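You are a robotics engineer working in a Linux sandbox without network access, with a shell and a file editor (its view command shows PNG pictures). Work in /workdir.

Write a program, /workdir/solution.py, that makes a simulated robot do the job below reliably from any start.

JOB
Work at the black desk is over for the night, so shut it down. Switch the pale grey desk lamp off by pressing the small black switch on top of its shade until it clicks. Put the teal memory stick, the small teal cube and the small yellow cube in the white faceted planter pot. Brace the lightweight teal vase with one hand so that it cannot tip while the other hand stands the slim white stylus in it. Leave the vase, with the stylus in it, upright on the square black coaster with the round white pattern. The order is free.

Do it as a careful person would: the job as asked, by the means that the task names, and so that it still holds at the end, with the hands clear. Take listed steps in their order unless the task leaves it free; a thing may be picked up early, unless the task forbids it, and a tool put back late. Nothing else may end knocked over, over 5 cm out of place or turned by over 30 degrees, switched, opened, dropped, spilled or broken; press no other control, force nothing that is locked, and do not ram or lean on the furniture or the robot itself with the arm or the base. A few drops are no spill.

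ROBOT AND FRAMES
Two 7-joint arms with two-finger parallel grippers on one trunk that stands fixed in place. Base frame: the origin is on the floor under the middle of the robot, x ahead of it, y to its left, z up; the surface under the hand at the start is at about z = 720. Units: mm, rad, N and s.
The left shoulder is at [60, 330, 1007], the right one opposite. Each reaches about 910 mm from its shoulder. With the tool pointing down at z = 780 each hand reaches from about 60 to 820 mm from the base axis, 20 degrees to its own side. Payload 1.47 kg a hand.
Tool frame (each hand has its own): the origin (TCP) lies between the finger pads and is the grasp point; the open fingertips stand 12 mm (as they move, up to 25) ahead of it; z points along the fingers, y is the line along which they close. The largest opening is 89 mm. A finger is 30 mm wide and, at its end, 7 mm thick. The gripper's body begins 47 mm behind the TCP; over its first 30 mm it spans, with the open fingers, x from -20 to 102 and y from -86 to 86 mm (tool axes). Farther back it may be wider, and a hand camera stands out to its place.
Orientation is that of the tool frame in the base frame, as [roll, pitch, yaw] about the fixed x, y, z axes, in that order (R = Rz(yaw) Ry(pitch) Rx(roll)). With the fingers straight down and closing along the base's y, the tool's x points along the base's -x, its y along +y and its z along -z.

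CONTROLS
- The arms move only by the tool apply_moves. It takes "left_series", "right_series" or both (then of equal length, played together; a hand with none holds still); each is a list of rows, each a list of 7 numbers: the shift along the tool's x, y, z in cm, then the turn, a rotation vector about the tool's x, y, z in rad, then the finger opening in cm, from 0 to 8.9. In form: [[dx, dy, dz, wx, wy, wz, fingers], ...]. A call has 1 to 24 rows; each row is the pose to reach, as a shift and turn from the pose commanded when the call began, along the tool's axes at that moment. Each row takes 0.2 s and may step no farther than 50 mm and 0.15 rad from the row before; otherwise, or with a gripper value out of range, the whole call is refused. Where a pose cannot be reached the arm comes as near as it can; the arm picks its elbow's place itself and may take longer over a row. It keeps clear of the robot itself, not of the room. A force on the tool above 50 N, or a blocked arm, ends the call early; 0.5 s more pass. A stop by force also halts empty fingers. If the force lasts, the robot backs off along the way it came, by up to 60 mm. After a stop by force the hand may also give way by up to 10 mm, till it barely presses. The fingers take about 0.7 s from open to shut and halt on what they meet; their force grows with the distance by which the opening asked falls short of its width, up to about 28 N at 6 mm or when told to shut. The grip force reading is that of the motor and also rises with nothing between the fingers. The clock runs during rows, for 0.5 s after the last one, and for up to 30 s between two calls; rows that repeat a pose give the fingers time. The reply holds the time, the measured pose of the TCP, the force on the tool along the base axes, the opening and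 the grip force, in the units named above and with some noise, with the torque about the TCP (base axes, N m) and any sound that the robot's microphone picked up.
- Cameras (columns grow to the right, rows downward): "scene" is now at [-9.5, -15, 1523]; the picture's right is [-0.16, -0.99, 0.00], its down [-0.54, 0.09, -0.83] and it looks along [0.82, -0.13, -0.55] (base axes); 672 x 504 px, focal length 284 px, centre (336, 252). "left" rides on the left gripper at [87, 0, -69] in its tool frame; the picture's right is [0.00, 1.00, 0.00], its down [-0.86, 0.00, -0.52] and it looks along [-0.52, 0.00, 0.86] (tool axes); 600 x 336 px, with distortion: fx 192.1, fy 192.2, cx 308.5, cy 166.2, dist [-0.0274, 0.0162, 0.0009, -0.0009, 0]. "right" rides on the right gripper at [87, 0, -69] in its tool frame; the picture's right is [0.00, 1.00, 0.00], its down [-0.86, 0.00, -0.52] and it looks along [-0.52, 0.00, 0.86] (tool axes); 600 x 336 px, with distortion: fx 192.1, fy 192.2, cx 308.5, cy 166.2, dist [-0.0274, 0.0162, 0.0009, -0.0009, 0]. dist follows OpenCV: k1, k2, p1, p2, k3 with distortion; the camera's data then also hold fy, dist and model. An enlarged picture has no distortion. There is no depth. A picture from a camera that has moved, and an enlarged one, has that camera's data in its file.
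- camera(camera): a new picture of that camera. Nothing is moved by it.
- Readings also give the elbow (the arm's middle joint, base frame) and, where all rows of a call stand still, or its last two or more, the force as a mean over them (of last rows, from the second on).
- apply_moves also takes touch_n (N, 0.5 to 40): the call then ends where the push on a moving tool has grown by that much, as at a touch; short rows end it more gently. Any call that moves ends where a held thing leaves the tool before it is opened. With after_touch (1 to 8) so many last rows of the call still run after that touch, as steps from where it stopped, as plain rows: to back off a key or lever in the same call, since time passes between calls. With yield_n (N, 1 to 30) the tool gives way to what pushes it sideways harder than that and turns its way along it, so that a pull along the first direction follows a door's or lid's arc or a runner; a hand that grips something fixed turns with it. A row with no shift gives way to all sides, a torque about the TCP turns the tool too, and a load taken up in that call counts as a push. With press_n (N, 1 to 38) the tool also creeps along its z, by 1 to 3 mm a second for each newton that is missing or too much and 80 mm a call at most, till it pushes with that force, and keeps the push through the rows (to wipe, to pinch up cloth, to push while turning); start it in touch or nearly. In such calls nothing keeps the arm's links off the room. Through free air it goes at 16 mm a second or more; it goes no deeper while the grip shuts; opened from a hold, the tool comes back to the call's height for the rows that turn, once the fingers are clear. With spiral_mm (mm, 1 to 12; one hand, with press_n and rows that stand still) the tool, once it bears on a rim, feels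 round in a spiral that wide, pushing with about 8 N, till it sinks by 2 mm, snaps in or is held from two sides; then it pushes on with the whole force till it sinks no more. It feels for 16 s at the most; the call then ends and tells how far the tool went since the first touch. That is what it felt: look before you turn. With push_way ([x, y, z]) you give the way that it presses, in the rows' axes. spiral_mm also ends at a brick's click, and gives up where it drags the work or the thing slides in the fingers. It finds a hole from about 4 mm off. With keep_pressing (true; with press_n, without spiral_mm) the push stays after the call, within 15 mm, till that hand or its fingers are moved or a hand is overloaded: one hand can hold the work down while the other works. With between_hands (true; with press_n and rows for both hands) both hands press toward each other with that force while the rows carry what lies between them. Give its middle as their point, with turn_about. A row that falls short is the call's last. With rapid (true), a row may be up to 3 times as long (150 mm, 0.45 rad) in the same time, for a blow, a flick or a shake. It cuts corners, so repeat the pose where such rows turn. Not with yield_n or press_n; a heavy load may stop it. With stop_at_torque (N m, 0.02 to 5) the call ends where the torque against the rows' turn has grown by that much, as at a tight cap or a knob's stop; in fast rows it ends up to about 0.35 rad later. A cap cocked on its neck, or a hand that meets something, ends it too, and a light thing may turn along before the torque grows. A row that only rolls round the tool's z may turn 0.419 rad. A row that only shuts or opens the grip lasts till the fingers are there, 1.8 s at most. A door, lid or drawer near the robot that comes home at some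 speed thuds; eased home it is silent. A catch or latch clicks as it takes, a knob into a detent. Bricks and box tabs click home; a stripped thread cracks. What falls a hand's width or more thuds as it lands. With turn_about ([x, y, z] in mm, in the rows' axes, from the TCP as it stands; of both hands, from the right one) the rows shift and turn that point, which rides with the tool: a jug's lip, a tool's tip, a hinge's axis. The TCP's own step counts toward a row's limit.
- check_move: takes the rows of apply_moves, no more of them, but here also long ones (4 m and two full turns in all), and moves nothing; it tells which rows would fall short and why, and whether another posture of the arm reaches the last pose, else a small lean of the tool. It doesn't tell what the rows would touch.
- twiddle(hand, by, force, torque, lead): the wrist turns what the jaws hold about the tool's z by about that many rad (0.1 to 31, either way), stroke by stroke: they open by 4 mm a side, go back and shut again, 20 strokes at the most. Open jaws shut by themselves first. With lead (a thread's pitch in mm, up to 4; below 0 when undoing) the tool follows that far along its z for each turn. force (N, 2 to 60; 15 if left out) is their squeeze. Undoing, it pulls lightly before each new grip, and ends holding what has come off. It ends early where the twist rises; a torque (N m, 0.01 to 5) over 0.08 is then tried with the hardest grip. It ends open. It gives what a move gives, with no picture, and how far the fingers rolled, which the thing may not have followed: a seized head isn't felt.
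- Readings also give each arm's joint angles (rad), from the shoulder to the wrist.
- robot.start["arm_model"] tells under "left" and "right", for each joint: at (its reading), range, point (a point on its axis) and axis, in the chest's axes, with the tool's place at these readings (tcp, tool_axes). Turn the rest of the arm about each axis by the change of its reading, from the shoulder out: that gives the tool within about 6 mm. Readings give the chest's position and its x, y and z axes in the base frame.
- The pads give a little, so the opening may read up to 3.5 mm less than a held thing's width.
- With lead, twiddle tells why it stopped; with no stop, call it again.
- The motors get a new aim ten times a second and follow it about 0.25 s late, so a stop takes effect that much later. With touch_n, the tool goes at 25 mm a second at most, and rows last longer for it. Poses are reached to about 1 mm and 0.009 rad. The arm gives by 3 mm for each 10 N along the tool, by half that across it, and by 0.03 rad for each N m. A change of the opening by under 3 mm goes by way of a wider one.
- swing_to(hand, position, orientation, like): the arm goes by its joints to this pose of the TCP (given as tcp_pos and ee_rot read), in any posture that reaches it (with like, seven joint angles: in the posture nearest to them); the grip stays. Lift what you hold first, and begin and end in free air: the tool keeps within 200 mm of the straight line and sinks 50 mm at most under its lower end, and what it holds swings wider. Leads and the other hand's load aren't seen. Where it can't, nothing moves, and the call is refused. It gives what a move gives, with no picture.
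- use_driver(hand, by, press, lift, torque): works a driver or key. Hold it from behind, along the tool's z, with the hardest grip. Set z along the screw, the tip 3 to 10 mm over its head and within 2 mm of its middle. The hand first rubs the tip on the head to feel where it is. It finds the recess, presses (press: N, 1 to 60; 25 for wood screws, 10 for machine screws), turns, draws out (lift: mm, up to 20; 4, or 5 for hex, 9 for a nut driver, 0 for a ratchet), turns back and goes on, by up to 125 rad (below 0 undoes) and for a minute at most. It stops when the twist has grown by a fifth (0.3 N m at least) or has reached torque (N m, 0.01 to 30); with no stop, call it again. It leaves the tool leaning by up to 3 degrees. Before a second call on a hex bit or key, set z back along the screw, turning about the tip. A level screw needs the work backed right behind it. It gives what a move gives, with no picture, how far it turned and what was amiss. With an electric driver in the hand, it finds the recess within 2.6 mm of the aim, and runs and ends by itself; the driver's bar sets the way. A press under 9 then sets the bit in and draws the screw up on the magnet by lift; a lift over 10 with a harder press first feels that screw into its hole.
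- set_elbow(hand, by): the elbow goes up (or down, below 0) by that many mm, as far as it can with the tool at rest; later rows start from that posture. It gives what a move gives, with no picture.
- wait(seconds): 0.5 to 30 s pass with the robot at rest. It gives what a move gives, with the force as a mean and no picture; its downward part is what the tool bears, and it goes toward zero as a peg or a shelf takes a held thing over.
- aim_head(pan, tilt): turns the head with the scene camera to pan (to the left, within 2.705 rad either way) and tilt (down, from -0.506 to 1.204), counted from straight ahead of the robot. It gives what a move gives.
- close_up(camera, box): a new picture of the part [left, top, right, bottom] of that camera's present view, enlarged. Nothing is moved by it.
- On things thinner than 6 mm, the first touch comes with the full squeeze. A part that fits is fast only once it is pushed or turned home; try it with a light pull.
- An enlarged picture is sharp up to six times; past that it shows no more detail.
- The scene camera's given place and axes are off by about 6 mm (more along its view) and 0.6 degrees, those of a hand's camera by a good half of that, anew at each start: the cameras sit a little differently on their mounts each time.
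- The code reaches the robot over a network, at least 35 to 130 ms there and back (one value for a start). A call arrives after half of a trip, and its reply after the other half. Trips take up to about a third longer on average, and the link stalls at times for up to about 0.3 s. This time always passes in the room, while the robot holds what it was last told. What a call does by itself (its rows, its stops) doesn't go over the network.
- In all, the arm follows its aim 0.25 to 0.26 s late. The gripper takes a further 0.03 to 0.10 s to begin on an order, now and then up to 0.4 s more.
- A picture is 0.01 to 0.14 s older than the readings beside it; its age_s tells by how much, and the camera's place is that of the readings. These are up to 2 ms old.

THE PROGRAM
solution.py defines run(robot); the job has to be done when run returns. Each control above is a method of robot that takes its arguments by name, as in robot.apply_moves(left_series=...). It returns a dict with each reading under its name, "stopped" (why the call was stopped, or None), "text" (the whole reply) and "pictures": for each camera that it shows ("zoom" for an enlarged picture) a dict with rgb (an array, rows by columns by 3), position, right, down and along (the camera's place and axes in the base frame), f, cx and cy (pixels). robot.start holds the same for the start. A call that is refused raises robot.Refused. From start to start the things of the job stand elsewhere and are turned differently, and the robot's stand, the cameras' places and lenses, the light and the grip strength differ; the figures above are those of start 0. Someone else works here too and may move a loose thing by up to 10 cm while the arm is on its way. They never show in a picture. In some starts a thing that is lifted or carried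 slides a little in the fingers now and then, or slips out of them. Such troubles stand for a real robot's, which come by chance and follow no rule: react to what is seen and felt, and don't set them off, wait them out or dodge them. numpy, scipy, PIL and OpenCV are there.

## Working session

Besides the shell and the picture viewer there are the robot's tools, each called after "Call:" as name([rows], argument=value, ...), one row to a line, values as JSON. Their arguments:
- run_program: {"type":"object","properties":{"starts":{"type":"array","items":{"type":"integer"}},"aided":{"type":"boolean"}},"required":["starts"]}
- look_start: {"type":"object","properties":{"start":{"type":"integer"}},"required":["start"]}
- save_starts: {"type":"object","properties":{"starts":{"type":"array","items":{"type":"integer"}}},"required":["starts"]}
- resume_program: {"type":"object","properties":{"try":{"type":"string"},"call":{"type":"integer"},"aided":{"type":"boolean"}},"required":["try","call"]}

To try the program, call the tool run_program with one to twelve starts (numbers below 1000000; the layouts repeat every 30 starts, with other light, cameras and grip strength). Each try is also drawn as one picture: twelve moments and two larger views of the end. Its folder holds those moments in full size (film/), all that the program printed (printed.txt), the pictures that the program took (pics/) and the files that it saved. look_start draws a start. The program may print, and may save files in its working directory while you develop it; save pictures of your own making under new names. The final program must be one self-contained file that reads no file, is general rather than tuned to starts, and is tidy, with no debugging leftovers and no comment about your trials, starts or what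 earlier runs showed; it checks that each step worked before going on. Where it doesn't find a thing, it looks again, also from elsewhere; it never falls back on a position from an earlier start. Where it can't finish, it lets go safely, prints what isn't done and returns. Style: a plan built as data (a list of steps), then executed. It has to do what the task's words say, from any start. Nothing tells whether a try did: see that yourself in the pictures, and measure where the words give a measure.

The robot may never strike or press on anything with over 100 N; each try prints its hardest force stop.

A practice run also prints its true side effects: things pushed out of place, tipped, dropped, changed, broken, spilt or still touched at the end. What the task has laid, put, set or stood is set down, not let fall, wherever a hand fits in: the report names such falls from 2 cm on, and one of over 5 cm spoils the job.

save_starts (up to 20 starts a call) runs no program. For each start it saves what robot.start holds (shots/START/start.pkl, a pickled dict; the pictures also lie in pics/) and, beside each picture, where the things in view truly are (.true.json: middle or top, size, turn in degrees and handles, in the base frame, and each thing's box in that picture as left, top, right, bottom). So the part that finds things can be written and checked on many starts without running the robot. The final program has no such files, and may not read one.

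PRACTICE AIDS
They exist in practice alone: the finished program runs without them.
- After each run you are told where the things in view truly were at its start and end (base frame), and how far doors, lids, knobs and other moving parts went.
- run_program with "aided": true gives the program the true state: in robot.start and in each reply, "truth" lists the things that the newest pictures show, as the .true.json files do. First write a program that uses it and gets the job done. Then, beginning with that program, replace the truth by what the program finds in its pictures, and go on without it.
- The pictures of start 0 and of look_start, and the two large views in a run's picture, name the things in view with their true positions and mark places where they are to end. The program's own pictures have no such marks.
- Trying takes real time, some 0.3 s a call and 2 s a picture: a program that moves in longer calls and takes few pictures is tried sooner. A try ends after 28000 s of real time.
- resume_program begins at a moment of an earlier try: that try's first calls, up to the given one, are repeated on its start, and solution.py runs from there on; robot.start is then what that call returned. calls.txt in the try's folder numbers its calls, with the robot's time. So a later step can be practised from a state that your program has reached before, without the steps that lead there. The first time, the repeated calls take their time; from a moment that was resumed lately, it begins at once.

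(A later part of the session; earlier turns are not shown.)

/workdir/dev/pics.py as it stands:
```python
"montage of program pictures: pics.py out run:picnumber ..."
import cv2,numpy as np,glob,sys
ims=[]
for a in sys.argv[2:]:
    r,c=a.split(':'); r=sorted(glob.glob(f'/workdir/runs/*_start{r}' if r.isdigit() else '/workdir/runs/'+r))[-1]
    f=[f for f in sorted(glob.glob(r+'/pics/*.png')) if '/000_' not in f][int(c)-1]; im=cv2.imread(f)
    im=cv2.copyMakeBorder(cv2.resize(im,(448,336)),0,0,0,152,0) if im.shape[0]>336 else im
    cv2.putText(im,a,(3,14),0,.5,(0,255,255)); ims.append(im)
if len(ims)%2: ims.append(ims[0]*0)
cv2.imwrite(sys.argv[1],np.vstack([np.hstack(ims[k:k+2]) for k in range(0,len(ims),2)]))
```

```bash
cd /workdir; for s in 169 154 151 163 170 158 160; do echo "## $s"; sed -n '/align_desk/,/== park/p' runs/019_start$s/log.txt | grep apply | sed -e 's/stopped in row \([0-9]*\) (right hand): the force on the tool changed by as much[^[]*/TOUCH \1 /' | cut -c1-250; done
```

```text
## 169
  [12] t=20.2 (3+4s) apply r5 [719.9, -158.1, 1460.2] F=[0.3, -0.2, -0.4] w=40.0 q=[0.3, 0.3, 0.1, 1.4, 0.6, -0.5, -0.5]  
  [13] t=21.4 (0+2s) apply r1 [719.7, -158.1, 1460.1] F=[0.2, 0.35, -0.01] w=0.0 q=[0.3, 0.3, 0.1, 1.4, 0.6, -0.5, -0.5]  
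  [15] t=22.6 (0+2s) apply r3 [728.7, -154.1, 1438.6] F=[-0.3, 1.2, 0.6] w=0.0 q=[0.3, 0.3, 0.1, 1.4, 0.5, -0.6, -0.4]  
  [16] t=26.3 (0+8s) apply r20 [731.8, -150.4, 1431.7] F=[-0.5, 1.2, 2.1] w=0.0 q=[0.3, 0.3, 0.1, 1.4, 0.5, -0.6, -0.4] TOUCH 16 ['heard: click']
  [17] t=27.2 (0+6s) apply r4 [732.5, -150.6, 1431.9] F=[-1.1, 0.3, 3.2] w=0.0 q=[0.3, 0.3, 0.1, 1.4, 0.5, -0.6, -0.4] stopped in row 2 (right hand): the force on the tool passed its limit at 50 N (the readings are from after the ['stops so far: 1, t
  [18] t=28.5 (0+3s) apply r4 [722.6, -159.2, 1458.7] F=[0.3, 0.5, 0.0] w=0.0 q=[0.3, 0.3, 0.1, 1.4, 0.6, -0.5, -0.5]  ['stops so far: 1, the hardest at 50 N']
## 154
  [12] t=19.1 (1+5s) apply r5 [720.0, -158.8, 1457.6] F=[0.5, 0.6, -0.7] w=40.1 q=[0.4, 0.3, 0.1, 1.4, 0.5, -0.5, -0.4]  
  [13] t=20.3 (0+3s) apply r1 [720.0, -158.7, 1457.5] F=[-0.15, -0.22, 0.0] w=0.0 q=[0.4, 0.3, 0.1, 1.4, 0.5, -0.5, -0.4]  
  [15] t=21.7 (0+3s) apply r3 [728.7, -154.2, 1437.3] F=[0.1, -0.2, 0.0] w=0.0 q=[0.3, 0.3, 0.1, 1.4, 0.5, -0.5, -0.4]  
  [16] t=25.0 (0+11s) apply r21 [730.2, -153.3, 1431.2] F=[-0.8, 0.1, 2.8] w=0.0 q=[0.3, 0.3, 0.1, 1.4, 0.5, -0.6, -0.3] TOUCH 14 ['heard: click']
  [17] t=26.4 (0+8s) apply r4 [726.9, -155.6, 1440.0] F=[0.7, 0.2, 0.5] w=0.0 q=[0.3, 0.3, 0.1, 1.4, 0.5, -0.5, -0.4]  
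  [18] t=27.6 (0+3s) apply r2 [720.9, -159.4, 1458.5] F=[-0.6, -0.2, 0.8] w=0.0 q=[0.4, 0.3, 0.0, 1.4, 0.5, -0.5, -0.4]  
## 151
  [12] t=21.8 (1+4s) apply r5 [669.5, -211.4, 1456.6] F=[0.3, 1.1, 0.5] w=39.9 q=[0.6, 0.0, -0.3, 1.7, 0.3, -0.5, -0.1]  
  [13] t=22.9 (0+2s) apply r1 [669.7, -211.2, 1456.1] F=[0.09, 0.11, 0.06] w=0.0 q=[0.6, 0.0, -0.3, 1.7, 0.2, -0.5, -0.1]  
  [15] t=24.4 (0+2s) apply r3 [678.9, -204.2, 1434.9] F=[-0.1, 1.0, -0.1] w=0.0 q=[0.6, 0.1, -0.3, 1.7, 0.3, -0.6, -0.1]  
  [16] t=27.2 (0+6s) apply r19 [680.7, -202.6, 1428.9] F=[0.0, 0.0, -0.2] w=0.0 q=[0.6, 0.1, -0.3, 1.8, 0.3, -0.6, -0.1] TOUCH 12 ['heard: click']
  [17] t=29.3 (0+3s) apply r4 [677.0, -205.8, 1438.7] F=[-0.2, 0.1, 0.2] w=0.0 q=[0.6, 0.1, -0.3, 1.7, 0.2, -0.6, -0.1]  
  [18] t=30.3 (0+2s) apply r2 [669.3, -208.8, 1457.4] F=[1.1, -0.1, 0.5] w=0.0 q=[0.6, 0.0, -0.3, 1.7, 0.3, -0.5, -0.1]  
## 163
  [12] t=21.3 (2+7s) apply r5 [672.1, -159.4, 1456.5] F=[1.0, 0.2, -0.1] w=40.3 q=[0.6, 0.1, -0.4, 1.7, -0.3, -0.6, 0.4]  
  [13] t=22.6 (0+3s) apply r1 [671.8, -159.4, 1456.8] F=[0.27, 0.07, -0.1] w=0.1 q=[0.6, 0.1, -0.4, 1.7, -0.3, -0.6, 0.4]  
  [15] t=23.9 (0+3s) apply r3 [678.8, -156.0, 1438.1] F=[-0.6, 0.7, 0.0] w=0.1 q=[0.6, 0.1, -0.4, 1.7, -0.2, -0.6, 0.4]  
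  [16] t=27.3 (0+10s) apply r22 [682.1, -153.7, 1430.3] F=[-1.1, 0.2, 1.6] w=0.1 q=[0.6, 0.2, -0.4, 1.7, -0.2, -0.6, 0.4] TOUCH 14 ['heard: click']
  [17] t=28.8 (0+5s) apply r4 [678.4, -155.7, 1438.9] F=[0.0, -0.5, -0.6] w=0.1 q=[0.6, 0.1, -0.4, 1.7, -0.2, -0.6, 0.4]  
  [18] t=30.0 (0+6s) apply r3 [671.5, -160.3, 1457.8] F=[0.1, 0.3, 0.7] w=0.1 q=[0.6, 0.1, -0.4, 1.7, -0.2, -0.6, 0.4]  
## 170
  [12] t=21.9 (2+6s) apply r5 [672.9, -213.2, 1458.8] F=[0.2, 0.1, -0.4] w=39.4 q=[2.0, -0.6, -1.5, 1.7, -0.6, -0.4, -0.0]  
  [13] t=23.1 (0+3s) apply r1 [672.8, -212.9, 1458.8] F=[0.13, -0.13, 0.21] w=0.0 q=[2.0, -0.6, -1.5, 1.7, -0.6, -0.4, -0.0]  
  [15] t=24.5 (0+3s) apply r3 [680.3, -208.1, 1437.3] F=[-0.9, -0.9, 0.2] w=0.0 q=[2.1, -0.6, -1.6, 1.7, -0.5, -0.5, -0.1]  
  [16] t=27.8 (0+10s) apply r21 [684.0, -207.3, 1431.6] F=[-1.0, -0.7, 1.3] w=0.0 q=[2.1, -0.6, -1.6, 1.7, -0.5, -0.5, -0.1] TOUCH 13 ['heard: click']
  [17] t=29.3 (0+5s) apply r4 [679.8, -208.7, 1439.0] F=[0.0, 0.9, -0.2] w=0.0 q=[2.1, -0.6, -1.6, 1.7, -0.5, -0.5, -0.1]  
  [18] t=30.5 (0+2s) apply r3 [672.6, -213.7, 1458.9] F=[0.1, 0.0, 0.1] w=0.0 q=[2.0, -0.6, -1.5, 1.7, -0.6, -0.4, -0.0]  
## 158
  [12] t=21.6 (2+7s) apply r5 [723.0, -213.6, 1454.8] F=[-0.1, 0.8, -0.9] w=40.2 q=[0.5, 0.1, -0.4, 1.4, 2.2, 0.5, -2.0]  
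  [13] t=22.8 (0+3s) apply r1 [723.0, -213.6, 1454.8] F=[0.17, -0.15, -0.14] w=0.1 q=[0.5, 0.1, -0.4, 1.4, 2.2, 0.5, -2.0]  
  [15] t=24.1 (0+3s) apply r3 [731.6, -207.7, 1434.0] F=[-0.3, 0.7, -0.2] w=0.1 q=[0.5, 0.2, -0.4, 1.4, 2.3, 0.6, -2.1]  
  [16] t=26.7 (0+10s) apply r20 [732.2, -206.6, 1430.4] F=[-1.3, 0.4, 1.7] w=0.1 q=[0.5, 0.2, -0.4, 1.4, 2.3, 0.6, -2.1] TOUCH 10 ['heard: click']
  [17] t=28.1 (0+5s) apply r4 [728.9, -208.9, 1438.6] F=[0.0, -0.1, -0.2] w=0.1 q=[0.5, 0.1, -0.4, 1.4, 2.2, 0.6, -2.1]  
  [18] t=29.0 (0+5s) apply r2 [722.8, -212.1, 1455.0] F=[0.4, 0.1, -0.4] w=0.1 q=[0.5, 0.1, -0.4, 1.4, 2.2, 0.5, -2.0]  
## 160
  [12] t=19.2 (2+6s) apply r5 [722.9, -211.9, 1456.5] F=[-0.7, 1.5, 0.3] w=39.4 q=[0.4, 0.1, -0.3, 1.3, 2.2, 0.5, -2.1]  
  [13] t=20.4 (0+3s) apply r1 [722.9, -211.7, 1456.3] F=[-0.35, 0.3, 0.04] w=0.0 q=[0.4, 0.1, -0.3, 1.3, 2.2, 0.5, -2.1]  
  [15] t=21.7 (0+3s) apply r3 [730.4, -208.5, 1437.6] F=[-0.1, 0.6, 0.6] w=0.0 q=[0.4, 0.1, -0.3, 1.4, 2.3, 0.5, -2.1]  
  [16] t=25.2 (0+12s) apply r21 [733.1, -205.9, 1431.0] F=[-1.2, 0.0, 1.8] w=0.0 q=[0.4, 0.2, -0.3, 1.4, 2.3, 0.5, -2.2] TOUCH 14 ['heard: click']
  [17] t=26.6 (0+9s) apply r4 [729.2, -208.0, 1439.5] F=[0.7, 0.5, 0.6] w=0.0 q=[0.4, 0.1, -0.3, 1.4, 2.3, 0.5, -2.1]  
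  [18] t=27.8 (0+3s) apply r3 [721.4, -212.4, 1459.0] F=[0.1, -1.2, -0.6] w=0.0 q=[0.4, 0.1, -0.3, 1.3, 2.2, 0.5, -2.0]  
```

```bash
cd /workdir; ls runs/019_start169 runs/019_start169/film; sed -n 14,20p runs/019_start169/calls.txt; python3 dev/pics.py /tmp/o.png 169:7 169:8 154:7 154:8 151:7 151:8
```

```text
runs/019_start169:
calls.txt
film
film.png
log.txt
pics
printed.txt
solution.py
state.jsonl

runs/019_start169/film:
00_0s.png
01_20s.png
02_35s.png
03_71s.png
04_96s.png
05_120s.png
06_146s.png
07_177s.png
08_229s.png
09_299s.png
10_340s.png
11_395s.png
14 21.4 s camera
15 22.6 s apply_moves
16 26.3 s apply_moves
17 27.2 s apply_moves
18 28.5 s apply_moves
19 28.6 s camera
20 34.6 s apply_moves
```

View /tmp/o.png

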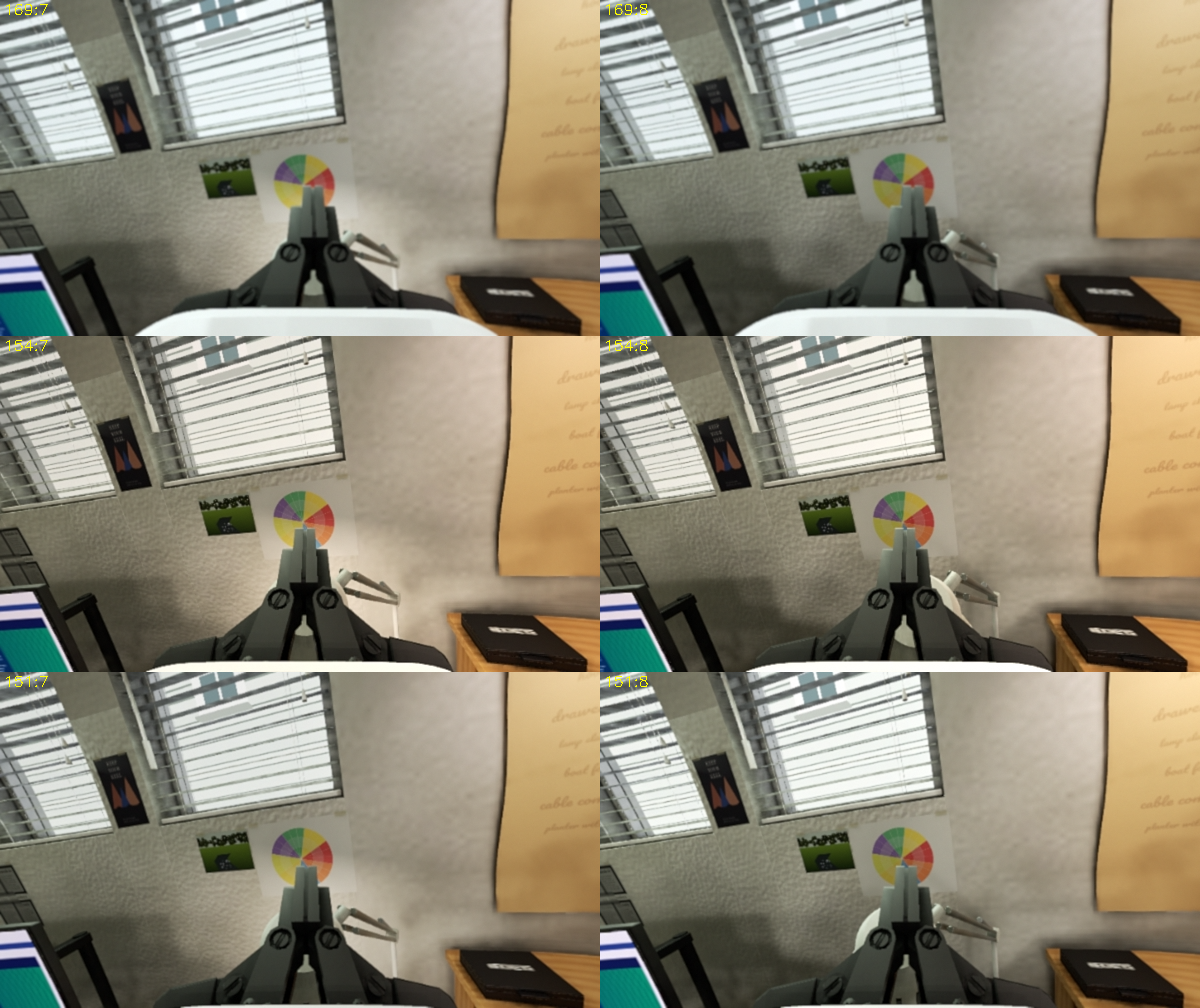

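```bash
cd /workdir && ls runs | tail -15 && grep -n "def switch_lamp_off" -A110 src/60_skills.py
```

```text
017_start137
017_start138
018_start128
019_start151
019_start152
019_start154
019_start158
019_start160
019_start163
019_start167
019_start168
019_start169
019_start170
019_start172
019_start174
172:    def switch_lamp_off(self):
173-        switch, axis = self.find_switch(), self.desk_frame[:3, :3] @ SWITCH_AXIS
174-        ways = []
175-        for facing in math.atan2(axis[1], axis[0]) + np.radians([-40, -30, -20, -10, 0, 10]):
176-            along = unit(heading(facing) - axis * (heading(facing) @ axis))
177-            axes = np.column_stack([-axis, np.cross(axis, along), along]) @ about((0, 1, 0), radians(-4))
178-            on_it = pose(axes, switch - axes @ (-PAD_HALF, 0, 16))
179-            ways.append([shifted(on_it, -30 * axis), shifted(on_it, -7 * axis), shifted(on_it, 9 * axis)])
180-        clear, near, deep = ways[self.reach("right", ways, work=self.space("right", 1.0, without=["lamp cap"]))]
181-        self.grip("right", 0)
182-        before = self.lamp_glow()
183-        self.move("right", near, pace=10)
184-        for force in (2.5, 2.0, 2.0):
185-            reply = self.glide("right", deep, pace=0.8, touch_n=force)
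186-            if "click" in reply["text"] or not reply["stopped"]:
187-                break
188-        self.glide("right", shifted(self.tool("right"), -10 * axis), pace=3)
189-        self.move("right", clear, pace=10)
190-        if self.lamp_glow() > before * (0.97 if "click" in reply["text"] else 0.85):
191-            raise Setback("the lamp's light has not gone out")
192-        self.lamp_off = True
193-
194-    def find_switch(self):
195-        """Sights the switch with the right hand's camera from two sides."""
196-        guess, sightings = carry(self.desk_frame, SWITCH_PLACE), []
197-        ahead = math.atan2(self.desk_frame[1, 0], self.desk_frame[0, 0])
198-        for facing, distance in ((-15, 120), (30, 85), (-25, 85), (10, 70)):
199-            self.reach("right", [[grasp(guess, ahead + radians(facing + turn), radians(lean), distance)]
200-                                 for turn in (-8, 0, 8) for lean in (80, 85, 90)])
201-            sightings += self.sight_switch(self.look("right"))
202-            switch = meeting_point(sightings)
203-            if switch is not None:
204-                self.align_desk(switch)
205-                return switch
206-        raise Setback("the lamp's switch is not to be seen")
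207-
208-    # ---- small things
209-
210-    def lead_gap(self, tool, width, opening):
211-        """How far the lead stays from the fingers, and from the space between them, as they close on this width."""
212-        tip, half = tip_reach(width), opening / 2 + 7
213-        jaws = block((-PAD_HALF, PAD_HALF), (-half, half), (tip - 45, tip)).moved(tool)
214-        return jaws.distance(beads(2, *self.lead[::3])[:, :3]).min() - LEAD_RADIUS
215-
216-    def finger_room(self, name, width, tool):
217-        """The widest fair opening for a pinch at this pose, and the gap that it leaves to the thing's neighbours."""
218-        near = [solid for other, thing in self.things.items() if other != name for solid in thing.solids()]
219-        for spare in (18, 13, 9, 6):
220-            balls = finger_balls(width + spare)
221-            gap = min(*gap_to(near, carry(tool, balls[:, :3])) - balls[:, 3], self.lead_gap(tool, width, width + spare))
222-            if gap > 2:
223-                break
224-        return width + spare, gap
225-
226-    def under_lead(self, thing, margin, motion=np.eye(4)):
227-        """Whether the lead crosses a flat thing, or comes within the margin, once the thing has made this motion."""
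228-        half = KINDS[thing.name].solids[0].half
229-        plan = carry(motion, thing.spine()) * (1, 1, 0) + DESK_Z * UP
230-        return half[2] < 8 and self.gap_to_lead(plan).min() < half[1] + margin
231-
232-    def lifts(self, thing, grip):
233-        """Strings of motions that lift a thing which is held at `grip`, each with its cost.
234-
235-        A thing under the lead is drawn out with its far end kept low, so that the lead slides down and off it."""
236-        if not self.under_lead(thing, 5):
237-            return [([pose(np.eye(3), up * UP) for up in (6, 15, 25, 35)], 0.0)]
238-        solid, (inward, across) = thing.solids()[0], self.desk_frame[:3, :2].T
239-        crossing = self.lead[solid.distance(self.lead).argmin()]
240-        away = across * np.sign((grip - crossing) @ across)
241-        length = (crossing - solid.middle) @ away + np.abs(away @ solid.rotation) @ solid.half + 18
242-        along = solid.rotation[:, 0] * math.copysign(1, solid.rotation[:, 0] @ (grip - crossing))
243-        far_end, hinge, lifts = thing.foot - solid.half[0] * along, np.cross(along, UP), []
244-        for slant, slope in itertools.product((0, -0.45, 0.45), (1.2, 0.8, 0.3)):
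245-            slide = length * (away + slant * inward)
246-            motions = [pose(about(hinge, steep * slope), far_end + share * slide + up * UP) @ pose(np.eye(3), -far_end)
247-                       for share, steep, up in ((0.25, 0.5, 6), (0.6, 0.8, 6), (1, 1, 6), (1, 1, 35))]
248-            swept = np.concatenate([carry(motion, thing.spine()) for motion in motions])
249-            gap = min(*gap_to(self.obstacles(without=[thing.name, "coaster"]), swept), self.gap_to_edge(thing.foot + slide))
250-            lifts.append((motions, np.linalg.norm(slide) / 25 * (2.2 - slope) + slope + max(12 - gap, 0)))
251-        return lifts
252-
253-    def pinch_ways(self, thing, pinch, shun_lead=False):
254-        """Ways to look at a thing, pinch it and lift it, and their costs."""
255-        sides, ways, costs = KINDS[thing.name].sides, [], []
256-        for side, aside, lean in itertools.product(range(sides), pinch.asides, np.radians(pinch.leans)):
257-            facing = thing.yaw + radians(pinch.turn) + side * 2 * math.pi / sides
258-            tip = thing.foot + aside * heading(facing) + UP * (pinch.above + PAD_HALF * abs(math.sin(lean)))
259-            tool = grasp(tip, facing, lean, tip_reach(pinch.width))
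260-            opening, gap = self.finger_room(thing.name, pinch.width, tool)
261-            if shun_lead and self.lead_gap(tool, pinch.width, opening) < 1:
262-                continue
263-            bump = gap_to(self.in_room(UNEVEN), tip) < 18 and pinch.above < 5
264-            cost = (5 * abs(lean - radians(pinch.leans[0])) + 0.4 * pinch.asides.index(aside)
265-                    + (pinch.width + 18 - opening) / 8 + max(2 - gap, 0) + 1.5 * bump)
266-            for motions, lift_cost in self.lifts(thing, tip):
267-                ways.append([backed(tool, 75), backed(tool, 30), tool, *(motions @ tool)])
268-                costs.append(cost + lift_cost)
269-        if not ways:
270-            raise NoRoom(f"the lead is in the way at the {thing.name}")
271-        return ways, costs
272-
273-    def pinch_space(self, pinch, without=()):
274-        flat = [name for name in self.things if name not in ("planter", "vase")]
275-        return self.space("right", pinch.width + 14, without=[*flat, *without])
276-
277-    def sink_fingers(self, tool, pinch):
278-        """Feels down to the pose of a pinch and eases off at a touch; gives how much too high the touch came."""
279-        if not self.feel_to("right", tool if pinch.above else shifted(tool, -2 * UP)):
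280-            return 0.0
281-        touch = self.tool("right")
282-        self.glide("right", shifted(touch, 1.2 * UP))
```

```bash
cd /workdir && cat src/20_arm.py
```

```text
# ---------------------------------------------------------------- the robot's body

# Balls round each link of the upright right arm, from its shoulder; the left arm is the mirror image.
LINK_BALLS = [
    beads(56, (0, 0, -230), (0, 0, -110)),
    beads(58, (0, 0, -60), (0, 0, 0), (0, 40, 0)),
    beads(56, (0, 80, 0), (0, 75, 115), (0, 0, 130), (0, 0, 190)),
    beads(54, (20, 0, 240), (52, 15, 293), (52, -35, 293)),
    beads(53, (52, -78, 293), (-25, -72, 352), (-25, 0, 352), (-25, 0, 470)),
    beads(46, (-25, 0, 520), (-25, -55, 575), (-25, -55, 635)),
    beads(49, (-62, 3, 670), (-25, 13, 638), (-98, 0, 636), (-98, 0, 700)),
]
# In the tool frame: the gripper's body, the camera with its stalk, the box opposite that, and the plug at the wrist.
HAND_BALLS = np.vstack([
    beads(43, (0, 0, -135), (0, 0, -112)),
    beads(31, (0, -22, -85), (0, 22, -85)),
    beads(21, (0, -32, -63), (0, 32, -63)),
    beads(14, (42, 0, -122), (72, 0, -98)),
    beads(24, (92, -7, -78), (92, 7, -78)),
    [(-42, y, z, 17) for y in (-8, 8) for z in (-107, -90)],
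    [(0, y, -163, 12) for y in (-44, 44)],
])
TRUNK = [block((-135, 175), (-450, 450), (600, 745)), rod((-75, 0, 740), (-75, 0, 1450), 50),
         rod((-50, 0, 1430), (-50, 0, 1620), 100)]
WIDE_OPEN, LEAST_GAP = 89.0, 2.0
Option = namedtuple("Option", "cost index postures")
cost_of = operator.attrgetter("cost")


def tip_reach(opening):
    """How far the fingertips stand ahead of the TCP; they swing forward as they close."""
    return -29.5 + math.sqrt(54.8 ** 2 - max(opening / 2 - 8.5, 0) ** 2)


def finger_balls(opening):
    """Balls round both fingers and their links, in the tool frame."""
    half, tip = opening / 2, tip_reach(opening)
    one = [(x, half + 3.5, tip - back, 4) for x in (-11, 0, 11) for back in (4, 18)]
    one += [(0, half + 6, tip - 17, 8), (0, half + 3, tip - 34, 12), (0, half + 10, tip - 52, 13),
            (0, half + 26, tip - 64, 12), (0, half + 37, tip - 74, 12)]
    return np.vstack([one, np.array(one) * (1, -1, 1, 1)])


class Arm:
    """Kinematics of one arm, on whole batches of postures."""

    def __init__(self, hand, start):
        model = start["arm_model"][hand]
        chest = pose(np.array(start["chest axes"], float).T, start["chest position"])
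        self.points = carry(chest, model["point"])
        self.axes = unit(np.array(model["axis"]) @ chest[:3, :3].T)
        self.cross = np.array([np.cross(np.eye(3), axis) for axis in self.axes])
        self.home = np.array(model["at"])
        self.low, self.high = np.array(model["range"]).T
        self.tool = chest @ pose(Rotation.from_matrix(np.array(model["tool_axes"]).T).as_matrix(), model["tcp"])
        self.shoulder = self.points[0]
        mirror = np.array([1, 1 if hand == "right" else -1, 1])
        upright = self.frames(np.zeros((1, 7)))[0]
        self.link_points = [carry(np.linalg.inv(frame), balls[:, :3] * mirror + self.shoulder)
                            for frame, balls in zip(upright, LINK_BALLS)]
        self.link_radii = np.concatenate([balls[:, 3] for balls in LINK_BALLS])
        self.link_of = np.concatenate([np.full(len(balls), k) for k, balls in enumerate(LINK_BALLS)])

    def frames(self, q):
        """How the base and each link have moved from the home posture: (n, 8, 4, 4)."""
        angle = (q - self.home)[:, :, None, None]
        turn = np.eye(3) + np.sin(angle) * self.cross + (1 - np.cos(angle)) * (self.cross @ self.cross)
        joint = np.tile(np.eye(4), (len(q), 8, 1, 1))
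        joint[:, 1:, :3, :3] = turn
        joint[:, 1:, :3, 3] = self.points - (turn @ self.points[:, :, None])[..., 0]
        for k in range(2, 8):
            joint[:, k] = joint[:, k - 1] @ joint[:, k]
        return joint

    def tool_poses(self, q):
        return self.frames(q)[:, 7] @ self.tool

    def jacobian(self, frames):
        """The tool's shift (in units of 300 mm) and turn for each joint: (n, 7, 6)."""
        tcp = (frames[:, 7] @ self.tool)[:, None, :3, 3]
        axes = (frames[:, :7, :3, :3] @ self.axes[:, :, None])[..., 0]
        points = (frames[:, :7, :3, :3] @ self.points[:, :, None])[..., 0] + frames[:, :7, :3, 3]
        return np.concatenate([np.cross(axes, tcp - points) / 300, axes], axis=2)

    def solve(self, q, goals, rounds):
        """Least joint motion from q towards the goal poses, as the arm itself goes. Gives q and 'reached'."""
        for _ in range(rounds):
            frames = self.frames(q)
            tool = frames[:, 7] @ self.tool
            shift = (goals[..., :3, 3] - tool[:, :3, 3]) / 300
            turn = Rotation.from_matrix(goals[..., :3, :3] @ tool[:, :3, :3].transpose(0, 2, 1)).as_rotvec()
            error = np.hstack([shift, turn])
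            jacobian = self.jacobian(frames)
            damped = jacobian.transpose(0, 2, 1) @ jacobian + 1e-3 * np.eye(6)
            step = (jacobian @ np.linalg.solve(damped, error[..., None]))[..., 0]
            step /= np.maximum(np.abs(step).max(1, keepdims=True) / 0.5, 1)
            q = np.clip(q + step, self.low + 0.02, self.high - 0.02)
        return q, np.abs(error).max(1) < 0.004

    def swivels(self, q, side):
        """The postures, 0.1 rad apart, through which the elbow swings to one side with the tool at rest."""
        goal, way, direction = self.tool_poses(q[None]), [q], None
        for _ in range(16):
            null = np.linalg.svd(self.jacobian(self.frames(way[-1][None]))[0].T)[2][-1]
            direction = null * (side * np.sign(null[0] + 1e-9) if direction is None else np.sign(null @ direction))
            after, reached = self.solve(way[-1][None] + 0.1 * direction / np.abs(direction).max(), goal, 3)
            if not reached[0]:
                break
            way.append(after[0])
        return np.array(way)

    def balls(self, q, opening, load=None):
        """Middles (n, m, 3) and radii of the balls round links, hand, fingers and load, in this order."""
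        frames = self.frames(q)
        on_tool = np.vstack([HAND_BALLS, finger_balls(opening)] + ([] if load is None else [load]))
        groups = self.link_points + [carry(self.tool, on_tool[:, :3])]
        middles = [points @ frames[:, k, :3, :3].transpose(0, 2, 1) + frames[:, k, None, :3, 3]
                   for k, points in enumerate(groups)]
        return np.concatenate(middles, axis=1).astype(np.float32), np.concatenate([self.link_radii, on_tool[:, 3]])


def ball_gaps(a, a_radii, b, b_radii):
    """Smallest gap between two sets of balls, for each posture of the batch."""
    square = (a * a).sum(-1)[..., :, None] + (b * b).sum(-1)[..., None, :] - 2 * a @ np.swapaxes(b, -1, -2)
    gaps = np.sqrt(np.maximum(square, 0)) - (a_radii[:, None] + b_radii).astype(np.float32)
    return gaps.min(axis=(-1, -2))


def softened(gap, give):
    """The gap to something that gives way by so much: better kept, but a bar only beyond that."""
    return LEAST_GAP + 12 + np.maximum(gap, gap * 12 / give)


def tightness(gap, strain=0.0):
    return 8 * (1 - np.minimum(gap, 30) / 30) ** 2 + 4 * strain


def effort(a, b):
    """The cost of going from one posture to another."""
    return np.abs(a - b) @ (0.3, 0.5, 0.3, 0.3, 0.2, 0.2, 0.12)


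class Space:
    """What one arm, with its fingers and load as given, has to keep clear of."""

    def __init__(self, arm, opening, load, desk, solids, other_balls, soft, give):
        self.arm, self.opening, self.load = arm, opening, load
        self.desk, self.solids, self.other_balls, self.soft, self.give = desk, solids, other_balls, soft, give

    def clearance(self, q):
        return self.gaps(q, False)[0]

    def gaps(self, q, on_desk):
        """For each posture the smallest gap, and that to the soft things alone.

        With on_desk, fingers and load may come right down to the desk."""
        middles, radii = self.arm.balls(q, self.opening, self.load)
        link = np.concatenate([self.arm.link_of, np.full(len(radii) - len(self.arm.link_of), 7)])
        fingers = len(self.arm.link_of) + len(HAND_BALLS)
        gaps = self.desk.distance(middles) - radii
        if on_desk:
            gaps[:, fingers:] = np.where(gaps[:, fingers:] > -4, 99, gaps[:, fingers:])
        moving = link > 1
        points, gaps = middles[:, moving], gaps[:, moving]
        soft = (gap_to(self.soft, points) - radii[moving]).min(1)
        least = np.minimum(np.minimum(gaps, gap_to(self.solids, points) - radii[moving]).min(1), softened(soft, self.give))
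        for near, far in ((link <= 2, link >= 5), ((link == 3) | (link == 4), link == 7)):
            least = np.minimum(least, ball_gaps(middles[:, near], radii[near], middles[:, far], radii[far]))
        return np.minimum(least, ball_gaps(points, radii[moving], *self.other_balls)), soft

    def excuse(self, q):
        """Trims the margin of whatever the arm already stands too near to at this posture."""
        middles, radii = self.arm.balls(q[None], self.opening, self.load)
        moving = np.count_nonzero(self.arm.link_of <= 1)
        gaps = [(solid.distance(middles[0]) - radii)[moving:].min() for solid in self.solids]
        self.solids = [solid.grown(min(gap - 3, 0)) for solid, gap in zip(self.solids, gaps)]
        return self

    def rate(self, q, ways, on_desk=True, leap=0.7):
        """Follows tool ways (n, steps, 4, 4) from postures q. Gives the least gap, the strain and the postures.

        A way fails where a joint would have to turn by more than `leap` in one step, or where the hand goes so far
        across the desk in touch with something soft that it may drag that along."""
        (gap, soft), strain = self.gaps(q, on_desk), self.strain(q)
        postures, dragged = np.repeat(q[:, None], ways.shape[1], axis=1), np.zeros(len(q))
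        across = np.abs(np.diff((ways[..., :3, 3] - 80 * ways[..., :3, 2]) @ self.desk.rotation[:, 1], axis=1))
        for k in range(1, ways.shape[1]):
            live = np.flatnonzero(gap > -10)
            if not len(live):
                break
            before = postures[live, k - 1]
            after, reached = self.arm.solve(before, ways[live, k], 4)
            least, near = self.gaps(after, on_desk)
            in_touch = np.clip((8 - np.minimum(soft[live], near)) / (np.abs(soft[live] - near) + 0.01), 0, 1)
            dragged[live] = (dragged[live] + across[live, k - 1] * in_touch) * (in_touch > 0)
            smooth = reached & (np.abs(after - before).max(1) < leap) & (dragged[live] < 2.5 * self.give)
            gap[live], soft[live] = np.where(smooth, np.minimum(gap[live], least), -99), near
            strain[live] = np.maximum(strain[live], self.strain(after) + dragged[live] / 50)
            postures[live, k:] = after[:, None]
        return gap, strain, postures

    def strain(self, q):
        """Grows near the joints' limits and as the elbow comes straight."""
        room = np.minimum(q - self.arm.low, self.arm.high - q)
        return (np.maximum(1 - room / 0.35, 0) ** 2).sum(1) + np.maximum(1 - q[:, 3] / 0.7, 0) ** 2

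    def rank(self, now, ways, costs=0.0):
        """Rates tool ways (n, steps, 4, 4), each from several postures; gives the options that work, best first."""
        ways, tries = np.array(ways), int(np.clip(800 // len(ways), 6, 60))
        index = np.repeat(np.arange(len(ways)), tries)
        seeds = RANDOM.uniform(self.arm.low, self.arm.high, (len(index), 7)) * (0.7, 0.5, 0.5, 1, 0.8, 0.8, 1)
        seeds[::tries] = now
        for k in (1, 2):
            seeds[k::tries, :6] = now[:6]
        first, reached = self.arm.solve(seeds, ways[index, 0], 25)
        index, first = index[reached], first[reached]
        if not len(index):
            return []
        gap, strain, postures = self.rate(first, ways[index])
        cost = (np.zeros(len(ways)) + costs)[index] + tightness(gap, strain)
        return [Option(cost[k], index[k], postures[k]) for k in np.argsort(cost) if gap[k] >= LEAST_GAP]
```

```bash
cd /workdir && cat src/50_body.py && sed -n 1,171p src/60_skills.py
```

```text
# ---------------------------------------------------------------- moving

TRAVEL_OPENING = 40.0
OTHER = {"left": "right", "right": "left"}


class Body:
    """The robot with its newest readings, and motions that keep clear of what is known of the room."""

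    def __init__(self, robot):
        self.robot, self.readings = robot, dict(robot.start)
        self.arms = {hand: Arm(hand, robot.start) for hand in ("left", "right")}
        self.openings = {hand: WIDE_OPEN for hand in self.arms}
        self.loads = {hand: None for hand in self.arms}
        self.desk_frame, self.lead, self.lead_give = np.eye(4), LEAD, LEAD_GIVE
        self.things, self.at_rest = {}, False
        # The small things that left the hand at their vessel, and those of them that were then seen in it.
        self.offered, self.stowed = set(), set()

    def call(self, name, **arguments):
        try:
            reply = getattr(self.robot, name)(**arguments)
        except self.robot.Refused as refusal:
            raise Setback(f"{name} was refused: {refusal}") from refusal
        self.readings.update(reply)
        return reply

    def tool(self, hand):
        rotation = Rotation.from_euler("xyz", self.readings[hand + "_ee_rot"]).as_matrix()
        return pose(rotation, self.readings[hand + "_tcp_pos"])

    def joints(self, hand):
        return np.array(self.readings[hand + "_joint angles"])

    def width(self, hand):
        return self.readings[hand + "_opening"]

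    def in_room(self, solids):
        return [solid.moved(self.desk_frame) for solid in solids]

    def obstacles(self, without=()):
        solids = TRUNK + self.in_room(solid for name, solid in FURNITURE.items() if name not in without)
        solids += [solid for name, thing in self.things.items() if name not in without for solid in thing.solids()]
        if "stylus" in self.offered and "vase" in self.things and "vase" not in without:
            solids.append(STYLUS_IN_VASE.moved(self.things["vase"].frame))
        return solids

    def space(self, hand, opening=None, without=(), other_at=None):
        """The hand's surroundings, less the named things; the other arm stands as now, or at all of other_at."""
        other = OTHER[hand]
        postures = [self.joints(other)] if other_at is None else other_at
        balls = [self.arms[other].balls(posture[None], self.width(other), None if k else self.loads[other])
                 for k, posture in enumerate(postures)]
        other_balls = np.vstack([middles[0] for middles, _ in balls]), np.concatenate([radii for _, radii in balls])
        hanging = self.lead[self.lead[:, 2] > DESK_Z + 14]
        knots = hanging[np.linspace(0, len(hanging) - 1, 5).astype(int)]
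        return Space(self.arms[hand], opening or max(self.width(hand), self.openings[hand]), self.loads[hand],
                     DESK_TOP.moved(self.desk_frame), self.obstacles(without), other_balls,
                     [rod(a, b, 2 * LEAD_RADIUS) for a, b in zip(knots, knots[1:])], self.lead_give)

    def fits(self, hand, space, way):
        """Whether the arm, from the posture that it has now, can follow the way."""
        return space.rate(self.joints(hand)[None], np.array([[self.tool(hand), *way[1:]]]), leap=1.3)[0][0] > LEAST_GAP - 6

    def reach(self, hand, ways, costs=0.0, work=None):
        """Chooses one of the tool ways, goes to its first pose, and gives its index.

        The ways are judged in the space `work`, the route there among all that is known."""
        if self.openings[hand] > TRAVEL_OPENING + 10:
            self.grip(hand, TRAVEL_OPENING)
        ways, costs, work = np.array(ways), np.zeros(len(ways)) + costs, work or self.space(hand)
        options = work.rank(self.joints(hand), ways, costs)
        if not options:
            raise NoRoom(f"the {hand} arm has no room for it")
        for _ in range(4):
            now = self.joints(hand)
            route = Router(self.space(hand).excuse(now), work, ways, costs, options).search(now)
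            if route is NO_ROUTE:
                break
            if all(self.follow(hand, leg) for leg in route.legs[:-1]):
                self.follow(hand, route.legs[-1])
                if self.fits(hand, work, ways[route.index]):
                    return route.index
        raise NoRoom(f"the {hand} arm finds no free way")

    def follow(self, hand, leg):
        """Goes one leg of a route, and tells whether the arm has come to stand as foreseen."""
        if leg.poses is None:
            self.call("swing_to", hand=hand, position=list(self.readings[hand + "_tcp_pos"]),
                      orientation=list(self.readings[hand + "_ee_rot"]), like=leg.posture.tolist())
        else:
            self.move(hand, *leg.poses)
        return np.abs(self.joints(hand) - leg.posture).max() < 0.25

    def play(self, hand, poses, **options):
        """One row for each pose, in as few calls as may be; ends at the first stop."""
        self.at_rest = False
        for k in range(0, len(poses), 24):
            back = np.linalg.inv(self.tool(hand))
            rows = [[*(step[:3, 3] / 10).tolist(), *Rotation.from_matrix(step[:3, :3]).as_rotvec().tolist(),
                     self.openings[hand] / 10] for step in back @ np.array(poses[k:k + 24])]
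            reply = self.call("apply_moves", **{hand + "_series": rows}, **options)
            if reply["stopped"]:
                break
        return reply

    def glide(self, hand, *goals, pace=40.0, **options):
        """Moves evenly through the goals, at most `pace` mm a row, and gives the reply."""
        keys = [self.tool(hand), *goals]
        lengths = [max(distance / pace, angle / 0.13, 1e-6) for distance, angle in map(span, keys, keys[1:])]
        marks = np.concatenate([[0], np.cumsum(lengths)])
        rows = np.interp(np.linspace(0, marks[-1], math.ceil(marks[-1]) + 1)[1:], marks, np.arange(len(keys)))
        legs = np.minimum(rows.astype(int), len(goals) - 1)
        return self.play(hand, [blend(keys[k], keys[k + 1], [r - k])[0] for k, r in zip(legs, rows)], **options)

    def move(self, hand, *goals, pace=40.0):
        """A glide that has to arrive."""
        reply = self.glide(hand, *goals, pace=pace)
        distance, angle = span(self.tool(hand), goals[-1])
        if reply["stopped"] or distance > 8 or angle > 0.06:
            raise Setback(f"the {hand} hand did not arrive: {reply['stopped']}")

    def grip(self, hand, opening):
        self.openings[hand] = float(np.clip(opening, 0, WIDE_OPEN))
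        self.play(hand, [self.tool(hand)])
        return self.width(hand)


# ---------------------------------------------------------------- handling

# How a small thing is pinched: the width between the fingers, how high their tips stay and how the hand is turned
# to the thing; then how far from the thing's middle and at what lean (degrees) it may be done, best first.
Pinch = namedtuple("Pinch", "width above turn asides leans")
PINCHES = {
    "teal cube": Pinch(CUBE_EDGE, 10.0, 0, (0,), (0, -12, 12, -24, 24, -36, 36)),
    "yellow cube": Pinch(CUBE_EDGE, 10.0, 0, (0,), (0, -12, 12, -24, 24, -36, 36)),
    "memory stick": Pinch(18.0, 0.0, 0, (0, -7, 7), (0, -10, 10, -20, 20)),
    "stylus": Pinch(2 * STYLUS_RADIUS, 0.0, 0, (61,), (-12, 0, -20)),
}
# Pinches that only serve to bring a thing out of a tight spot.
MAKESHIFT_PINCHES = {
    "memory stick": [Pinch(53.0, 1.0, 90, (0, -6, 6, -11, 11), (0, -12, 12, -24, 24, -36, 36)),
                     Pinch(18.0, 0.0, 0, (14, -14, 21, -21), (0, -12, 12, -24, 24))],
    "stylus": [Pinch(2 * STYLUS_RADIUS, 0.0, 0, (0, -30, 30, -55, 55), (0, -15, 15, -30, 30, -45, 45))],
}
VESSELS = {"teal cube": "planter", "yellow cube": "planter", "memory stick": "planter", "stylus": "vase"}
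PAD_HALF = 15.0
CARRY_GRIP, BRACE_GRIP, CARRY_HEIGHT = 66.0, 92.0, 18.0
FACINGS = np.radians(np.arange(-180, 180, 20))
VASE_BALLS = np.array([(0, 0, z, r) for z, r in ((45, 45), (78, 37), (105, 26), (135, 20), (155, 22))]
                      + [(*point, 12) for point in hoops([(12, 24)], 8)])
Team = namedtuple("Team", "cost foot left way")


def way_to_vase(tool):
    """The open fingers come in where the vase is slim, and then sink round its belly."""
    high = shifted(tool, 22 * UP)
    return [backed(high, 70), high, tool]


def best_of_each(options, now=None):
    """The best option for each way, best first; postures far from `now` count as a little worse."""
    if now is not None:
        options = [option._replace(cost=option.cost + 0.25 * effort(option.postures[0], now)) for option in options]
    best = {}
    for option in sorted(options, key=cost_of):
        best.setdefault(option.index, option)
    return list(best.values())


class Worker(Watcher):
    """The handling that the job is made of. Anything that goes amiss raises Setback."""

    def __init__(self, robot):
        super().__init__(robot)
        # Places of the vase at which the hands could not meet.
        self.cramped_places = []

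    def approach(self, hand, name, plan, space, opening=None, still_good=lambda way: True):
        """Goes to the start of the best way to a thing, and looks at the thing again from there.

        plan(thing) gives the ways and their costs, space() where to judge them. Gives the way, fitted to the look."""
        for _ in range(5):
            before = self.things[name]
            ways, costs = plan(before)
            planned = np.array(ways[self.reach(hand, ways, costs, space())])
            if opening:
                self.grip(hand, opening)
            way = self.spot(hand, name).change_since(before) @ planned
            distance, angle = span(planned[1], way[1])
            near = distance < 3 and angle < 0.06 or distance < 18 and angle < 0.25 and self.fits(hand, space(), way)
            if near and still_good(way):
                return way
        raise Setback(f"the {name} is never where it was last seen")

    def feel_to(self, hand, goal, pace=2.5):
        """Creeps towards the goal and stops at a touch; tells whether it touched."""
        stopped = self.glide(hand, goal, pace=pace, touch_n=3.0)["stopped"]
        self.check_hold(hand)
        return bool(stopped)

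    def take(self, hand, name, least, most):
        """Shuts the fingers on a thing whose width has to lie between least and most."""
        width = self.grip(hand, 0)
        if self.readings["stopped"] or not least < width < most:
            raise Setback(f"the {hand} fingers missed the {name}")
        frame = np.linalg.inv(self.tool(hand)) @ self.things[name].frame
        frame[1, 3] = 0.0
        self.held[hand] = Hold(name, frame, max(0.3 * width, 5))

    def check_hold(self, hand):
        if self.held[hand] and self.width(hand) < self.held[hand].least:
            raise Setback(f"the {self.held[hand].name} slipped out of the {hand} hand")

    def let_go(self, hand, spare):
        self.grip(hand, self.width(hand) + spare)
        self.held[hand] = self.loads[hand] = None

    def draw_back(self, hand, by=70.0):
        """Takes the open hand back the way its fingers point, or as near to that as there is room for."""
        tool, space = self.tool(hand), self.space(hand, without=self.things)
        goals = [shifted(backed(tool, share * by), up * UP) for share in (1, 0.7, 0.4) for up in (15, 0, 30)]
        ways = np.array([blend(tool, goal, (0, 0.5, 1)) for goal in goals])
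        gap, strain, _ = space.rate(np.tile(self.joints(hand), (len(ways), 1)), ways)
        self.glide(hand, goals[np.argmin(tightness(gap, strain) + 0.3 * np.arange(len(ways)))], pace=15)

    def park(self, hand):
        """Takes the hand up and out of the head's view of the work."""
        side, work = (1 if hand == "left" else -1), self.space(hand, TRAVEL_OPENING)
        work.soft, work.give = [rod(self.head.position, point, 5) for point in carry(self.desk_frame, WORK_AREA)], 72.0
        if work.clearance(self.joints(hand)[None])[0] < 25 or self.tool(hand)[2, 3] < 1000:
            self.reach(hand, [[grasp(np.array([x, side * y, z]), facing, lean)]
                              for x, y, z in ((330, 330, 1230), (330, 330, 1050), (200, 500, 1280), (150, 650, 1280))
                              for facing in FACINGS[::2] for lean in (-0.6, 0.0, 0.6)], work=work)

    def park_left(self):
        try:
            self.park("left")
        except NoRoom:
            self.park("right")
            self.park("left")

    def take_stock(self):
        """Clears the head's view and finds where everything is now; gives the picture."""
        self.park_left()
        self.park("right")
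        overview = self.overview()
        self.survey(overview)
        self.at_rest = True
        return overview

    def hover(self, point):
        """Takes the right hand to where its camera overlooks the desk round a point, given in the desk's frame."""
        point = carry(self.desk_frame, point)
        self.reach("right", [[grasp(point, facing, lean, 210)] for facing in FACINGS for lean in (-0.3, 0, 0.3, 0.6)])

    def get_bearings(self):
        """Looks the desk over with the head, and checks that against a look from the right hand."""
        overview = self.take_stock()
        self.hover(WORK_MIDDLE)
        self.align_head(overview)

    def search(self, *names):
        """Looks for things whose places are not known, with the head and then the right hand; gives those not found."""
        missing = lambda: [name for name in names if name not in self.things and name not in self.stowed]
        if missing() and not self.at_rest:
            self.take_stock()
        for point in SEARCH_POINTS:
            if missing():
                with contextlib.suppress(NoRoom):
                    self.hover(point)
                    self.scan("right", missing())
        return missing()

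    def need(self, *names):
        missing = self.search(*names)
        if missing:
            raise Setback("not to be found: " + ", ".join(missing))

    def recover(self):
        """After a setback: puts down what the hands hold, takes them clear, and looks afresh."""
        for hand in ("right", "left"):
            hold = self.held[hand]
            if hold and self.width(hand) > hold.least and hand == "right":
                self.put_vase_aside() if hold.name == "vase" else self.put_aside()
                continue
            vessel = hold and self.things.get(VESSELS.get(hold.name))
            if vessel and apart(self.tool(hand)[:3, 3], vessel.foot) < 90:
                self.offered.add(hold.name)
            if self.tool(hand)[2, 3] < DESK_Z + 200:
                self.let_go(hand, 8 if self.tool(hand)[2, 2] < -0.75 else WIDE_OPEN)
                self.draw_back(hand)
            self.held[hand] = self.loads[hand] = None
        self.take_stock()

    # ---- the lamp
```

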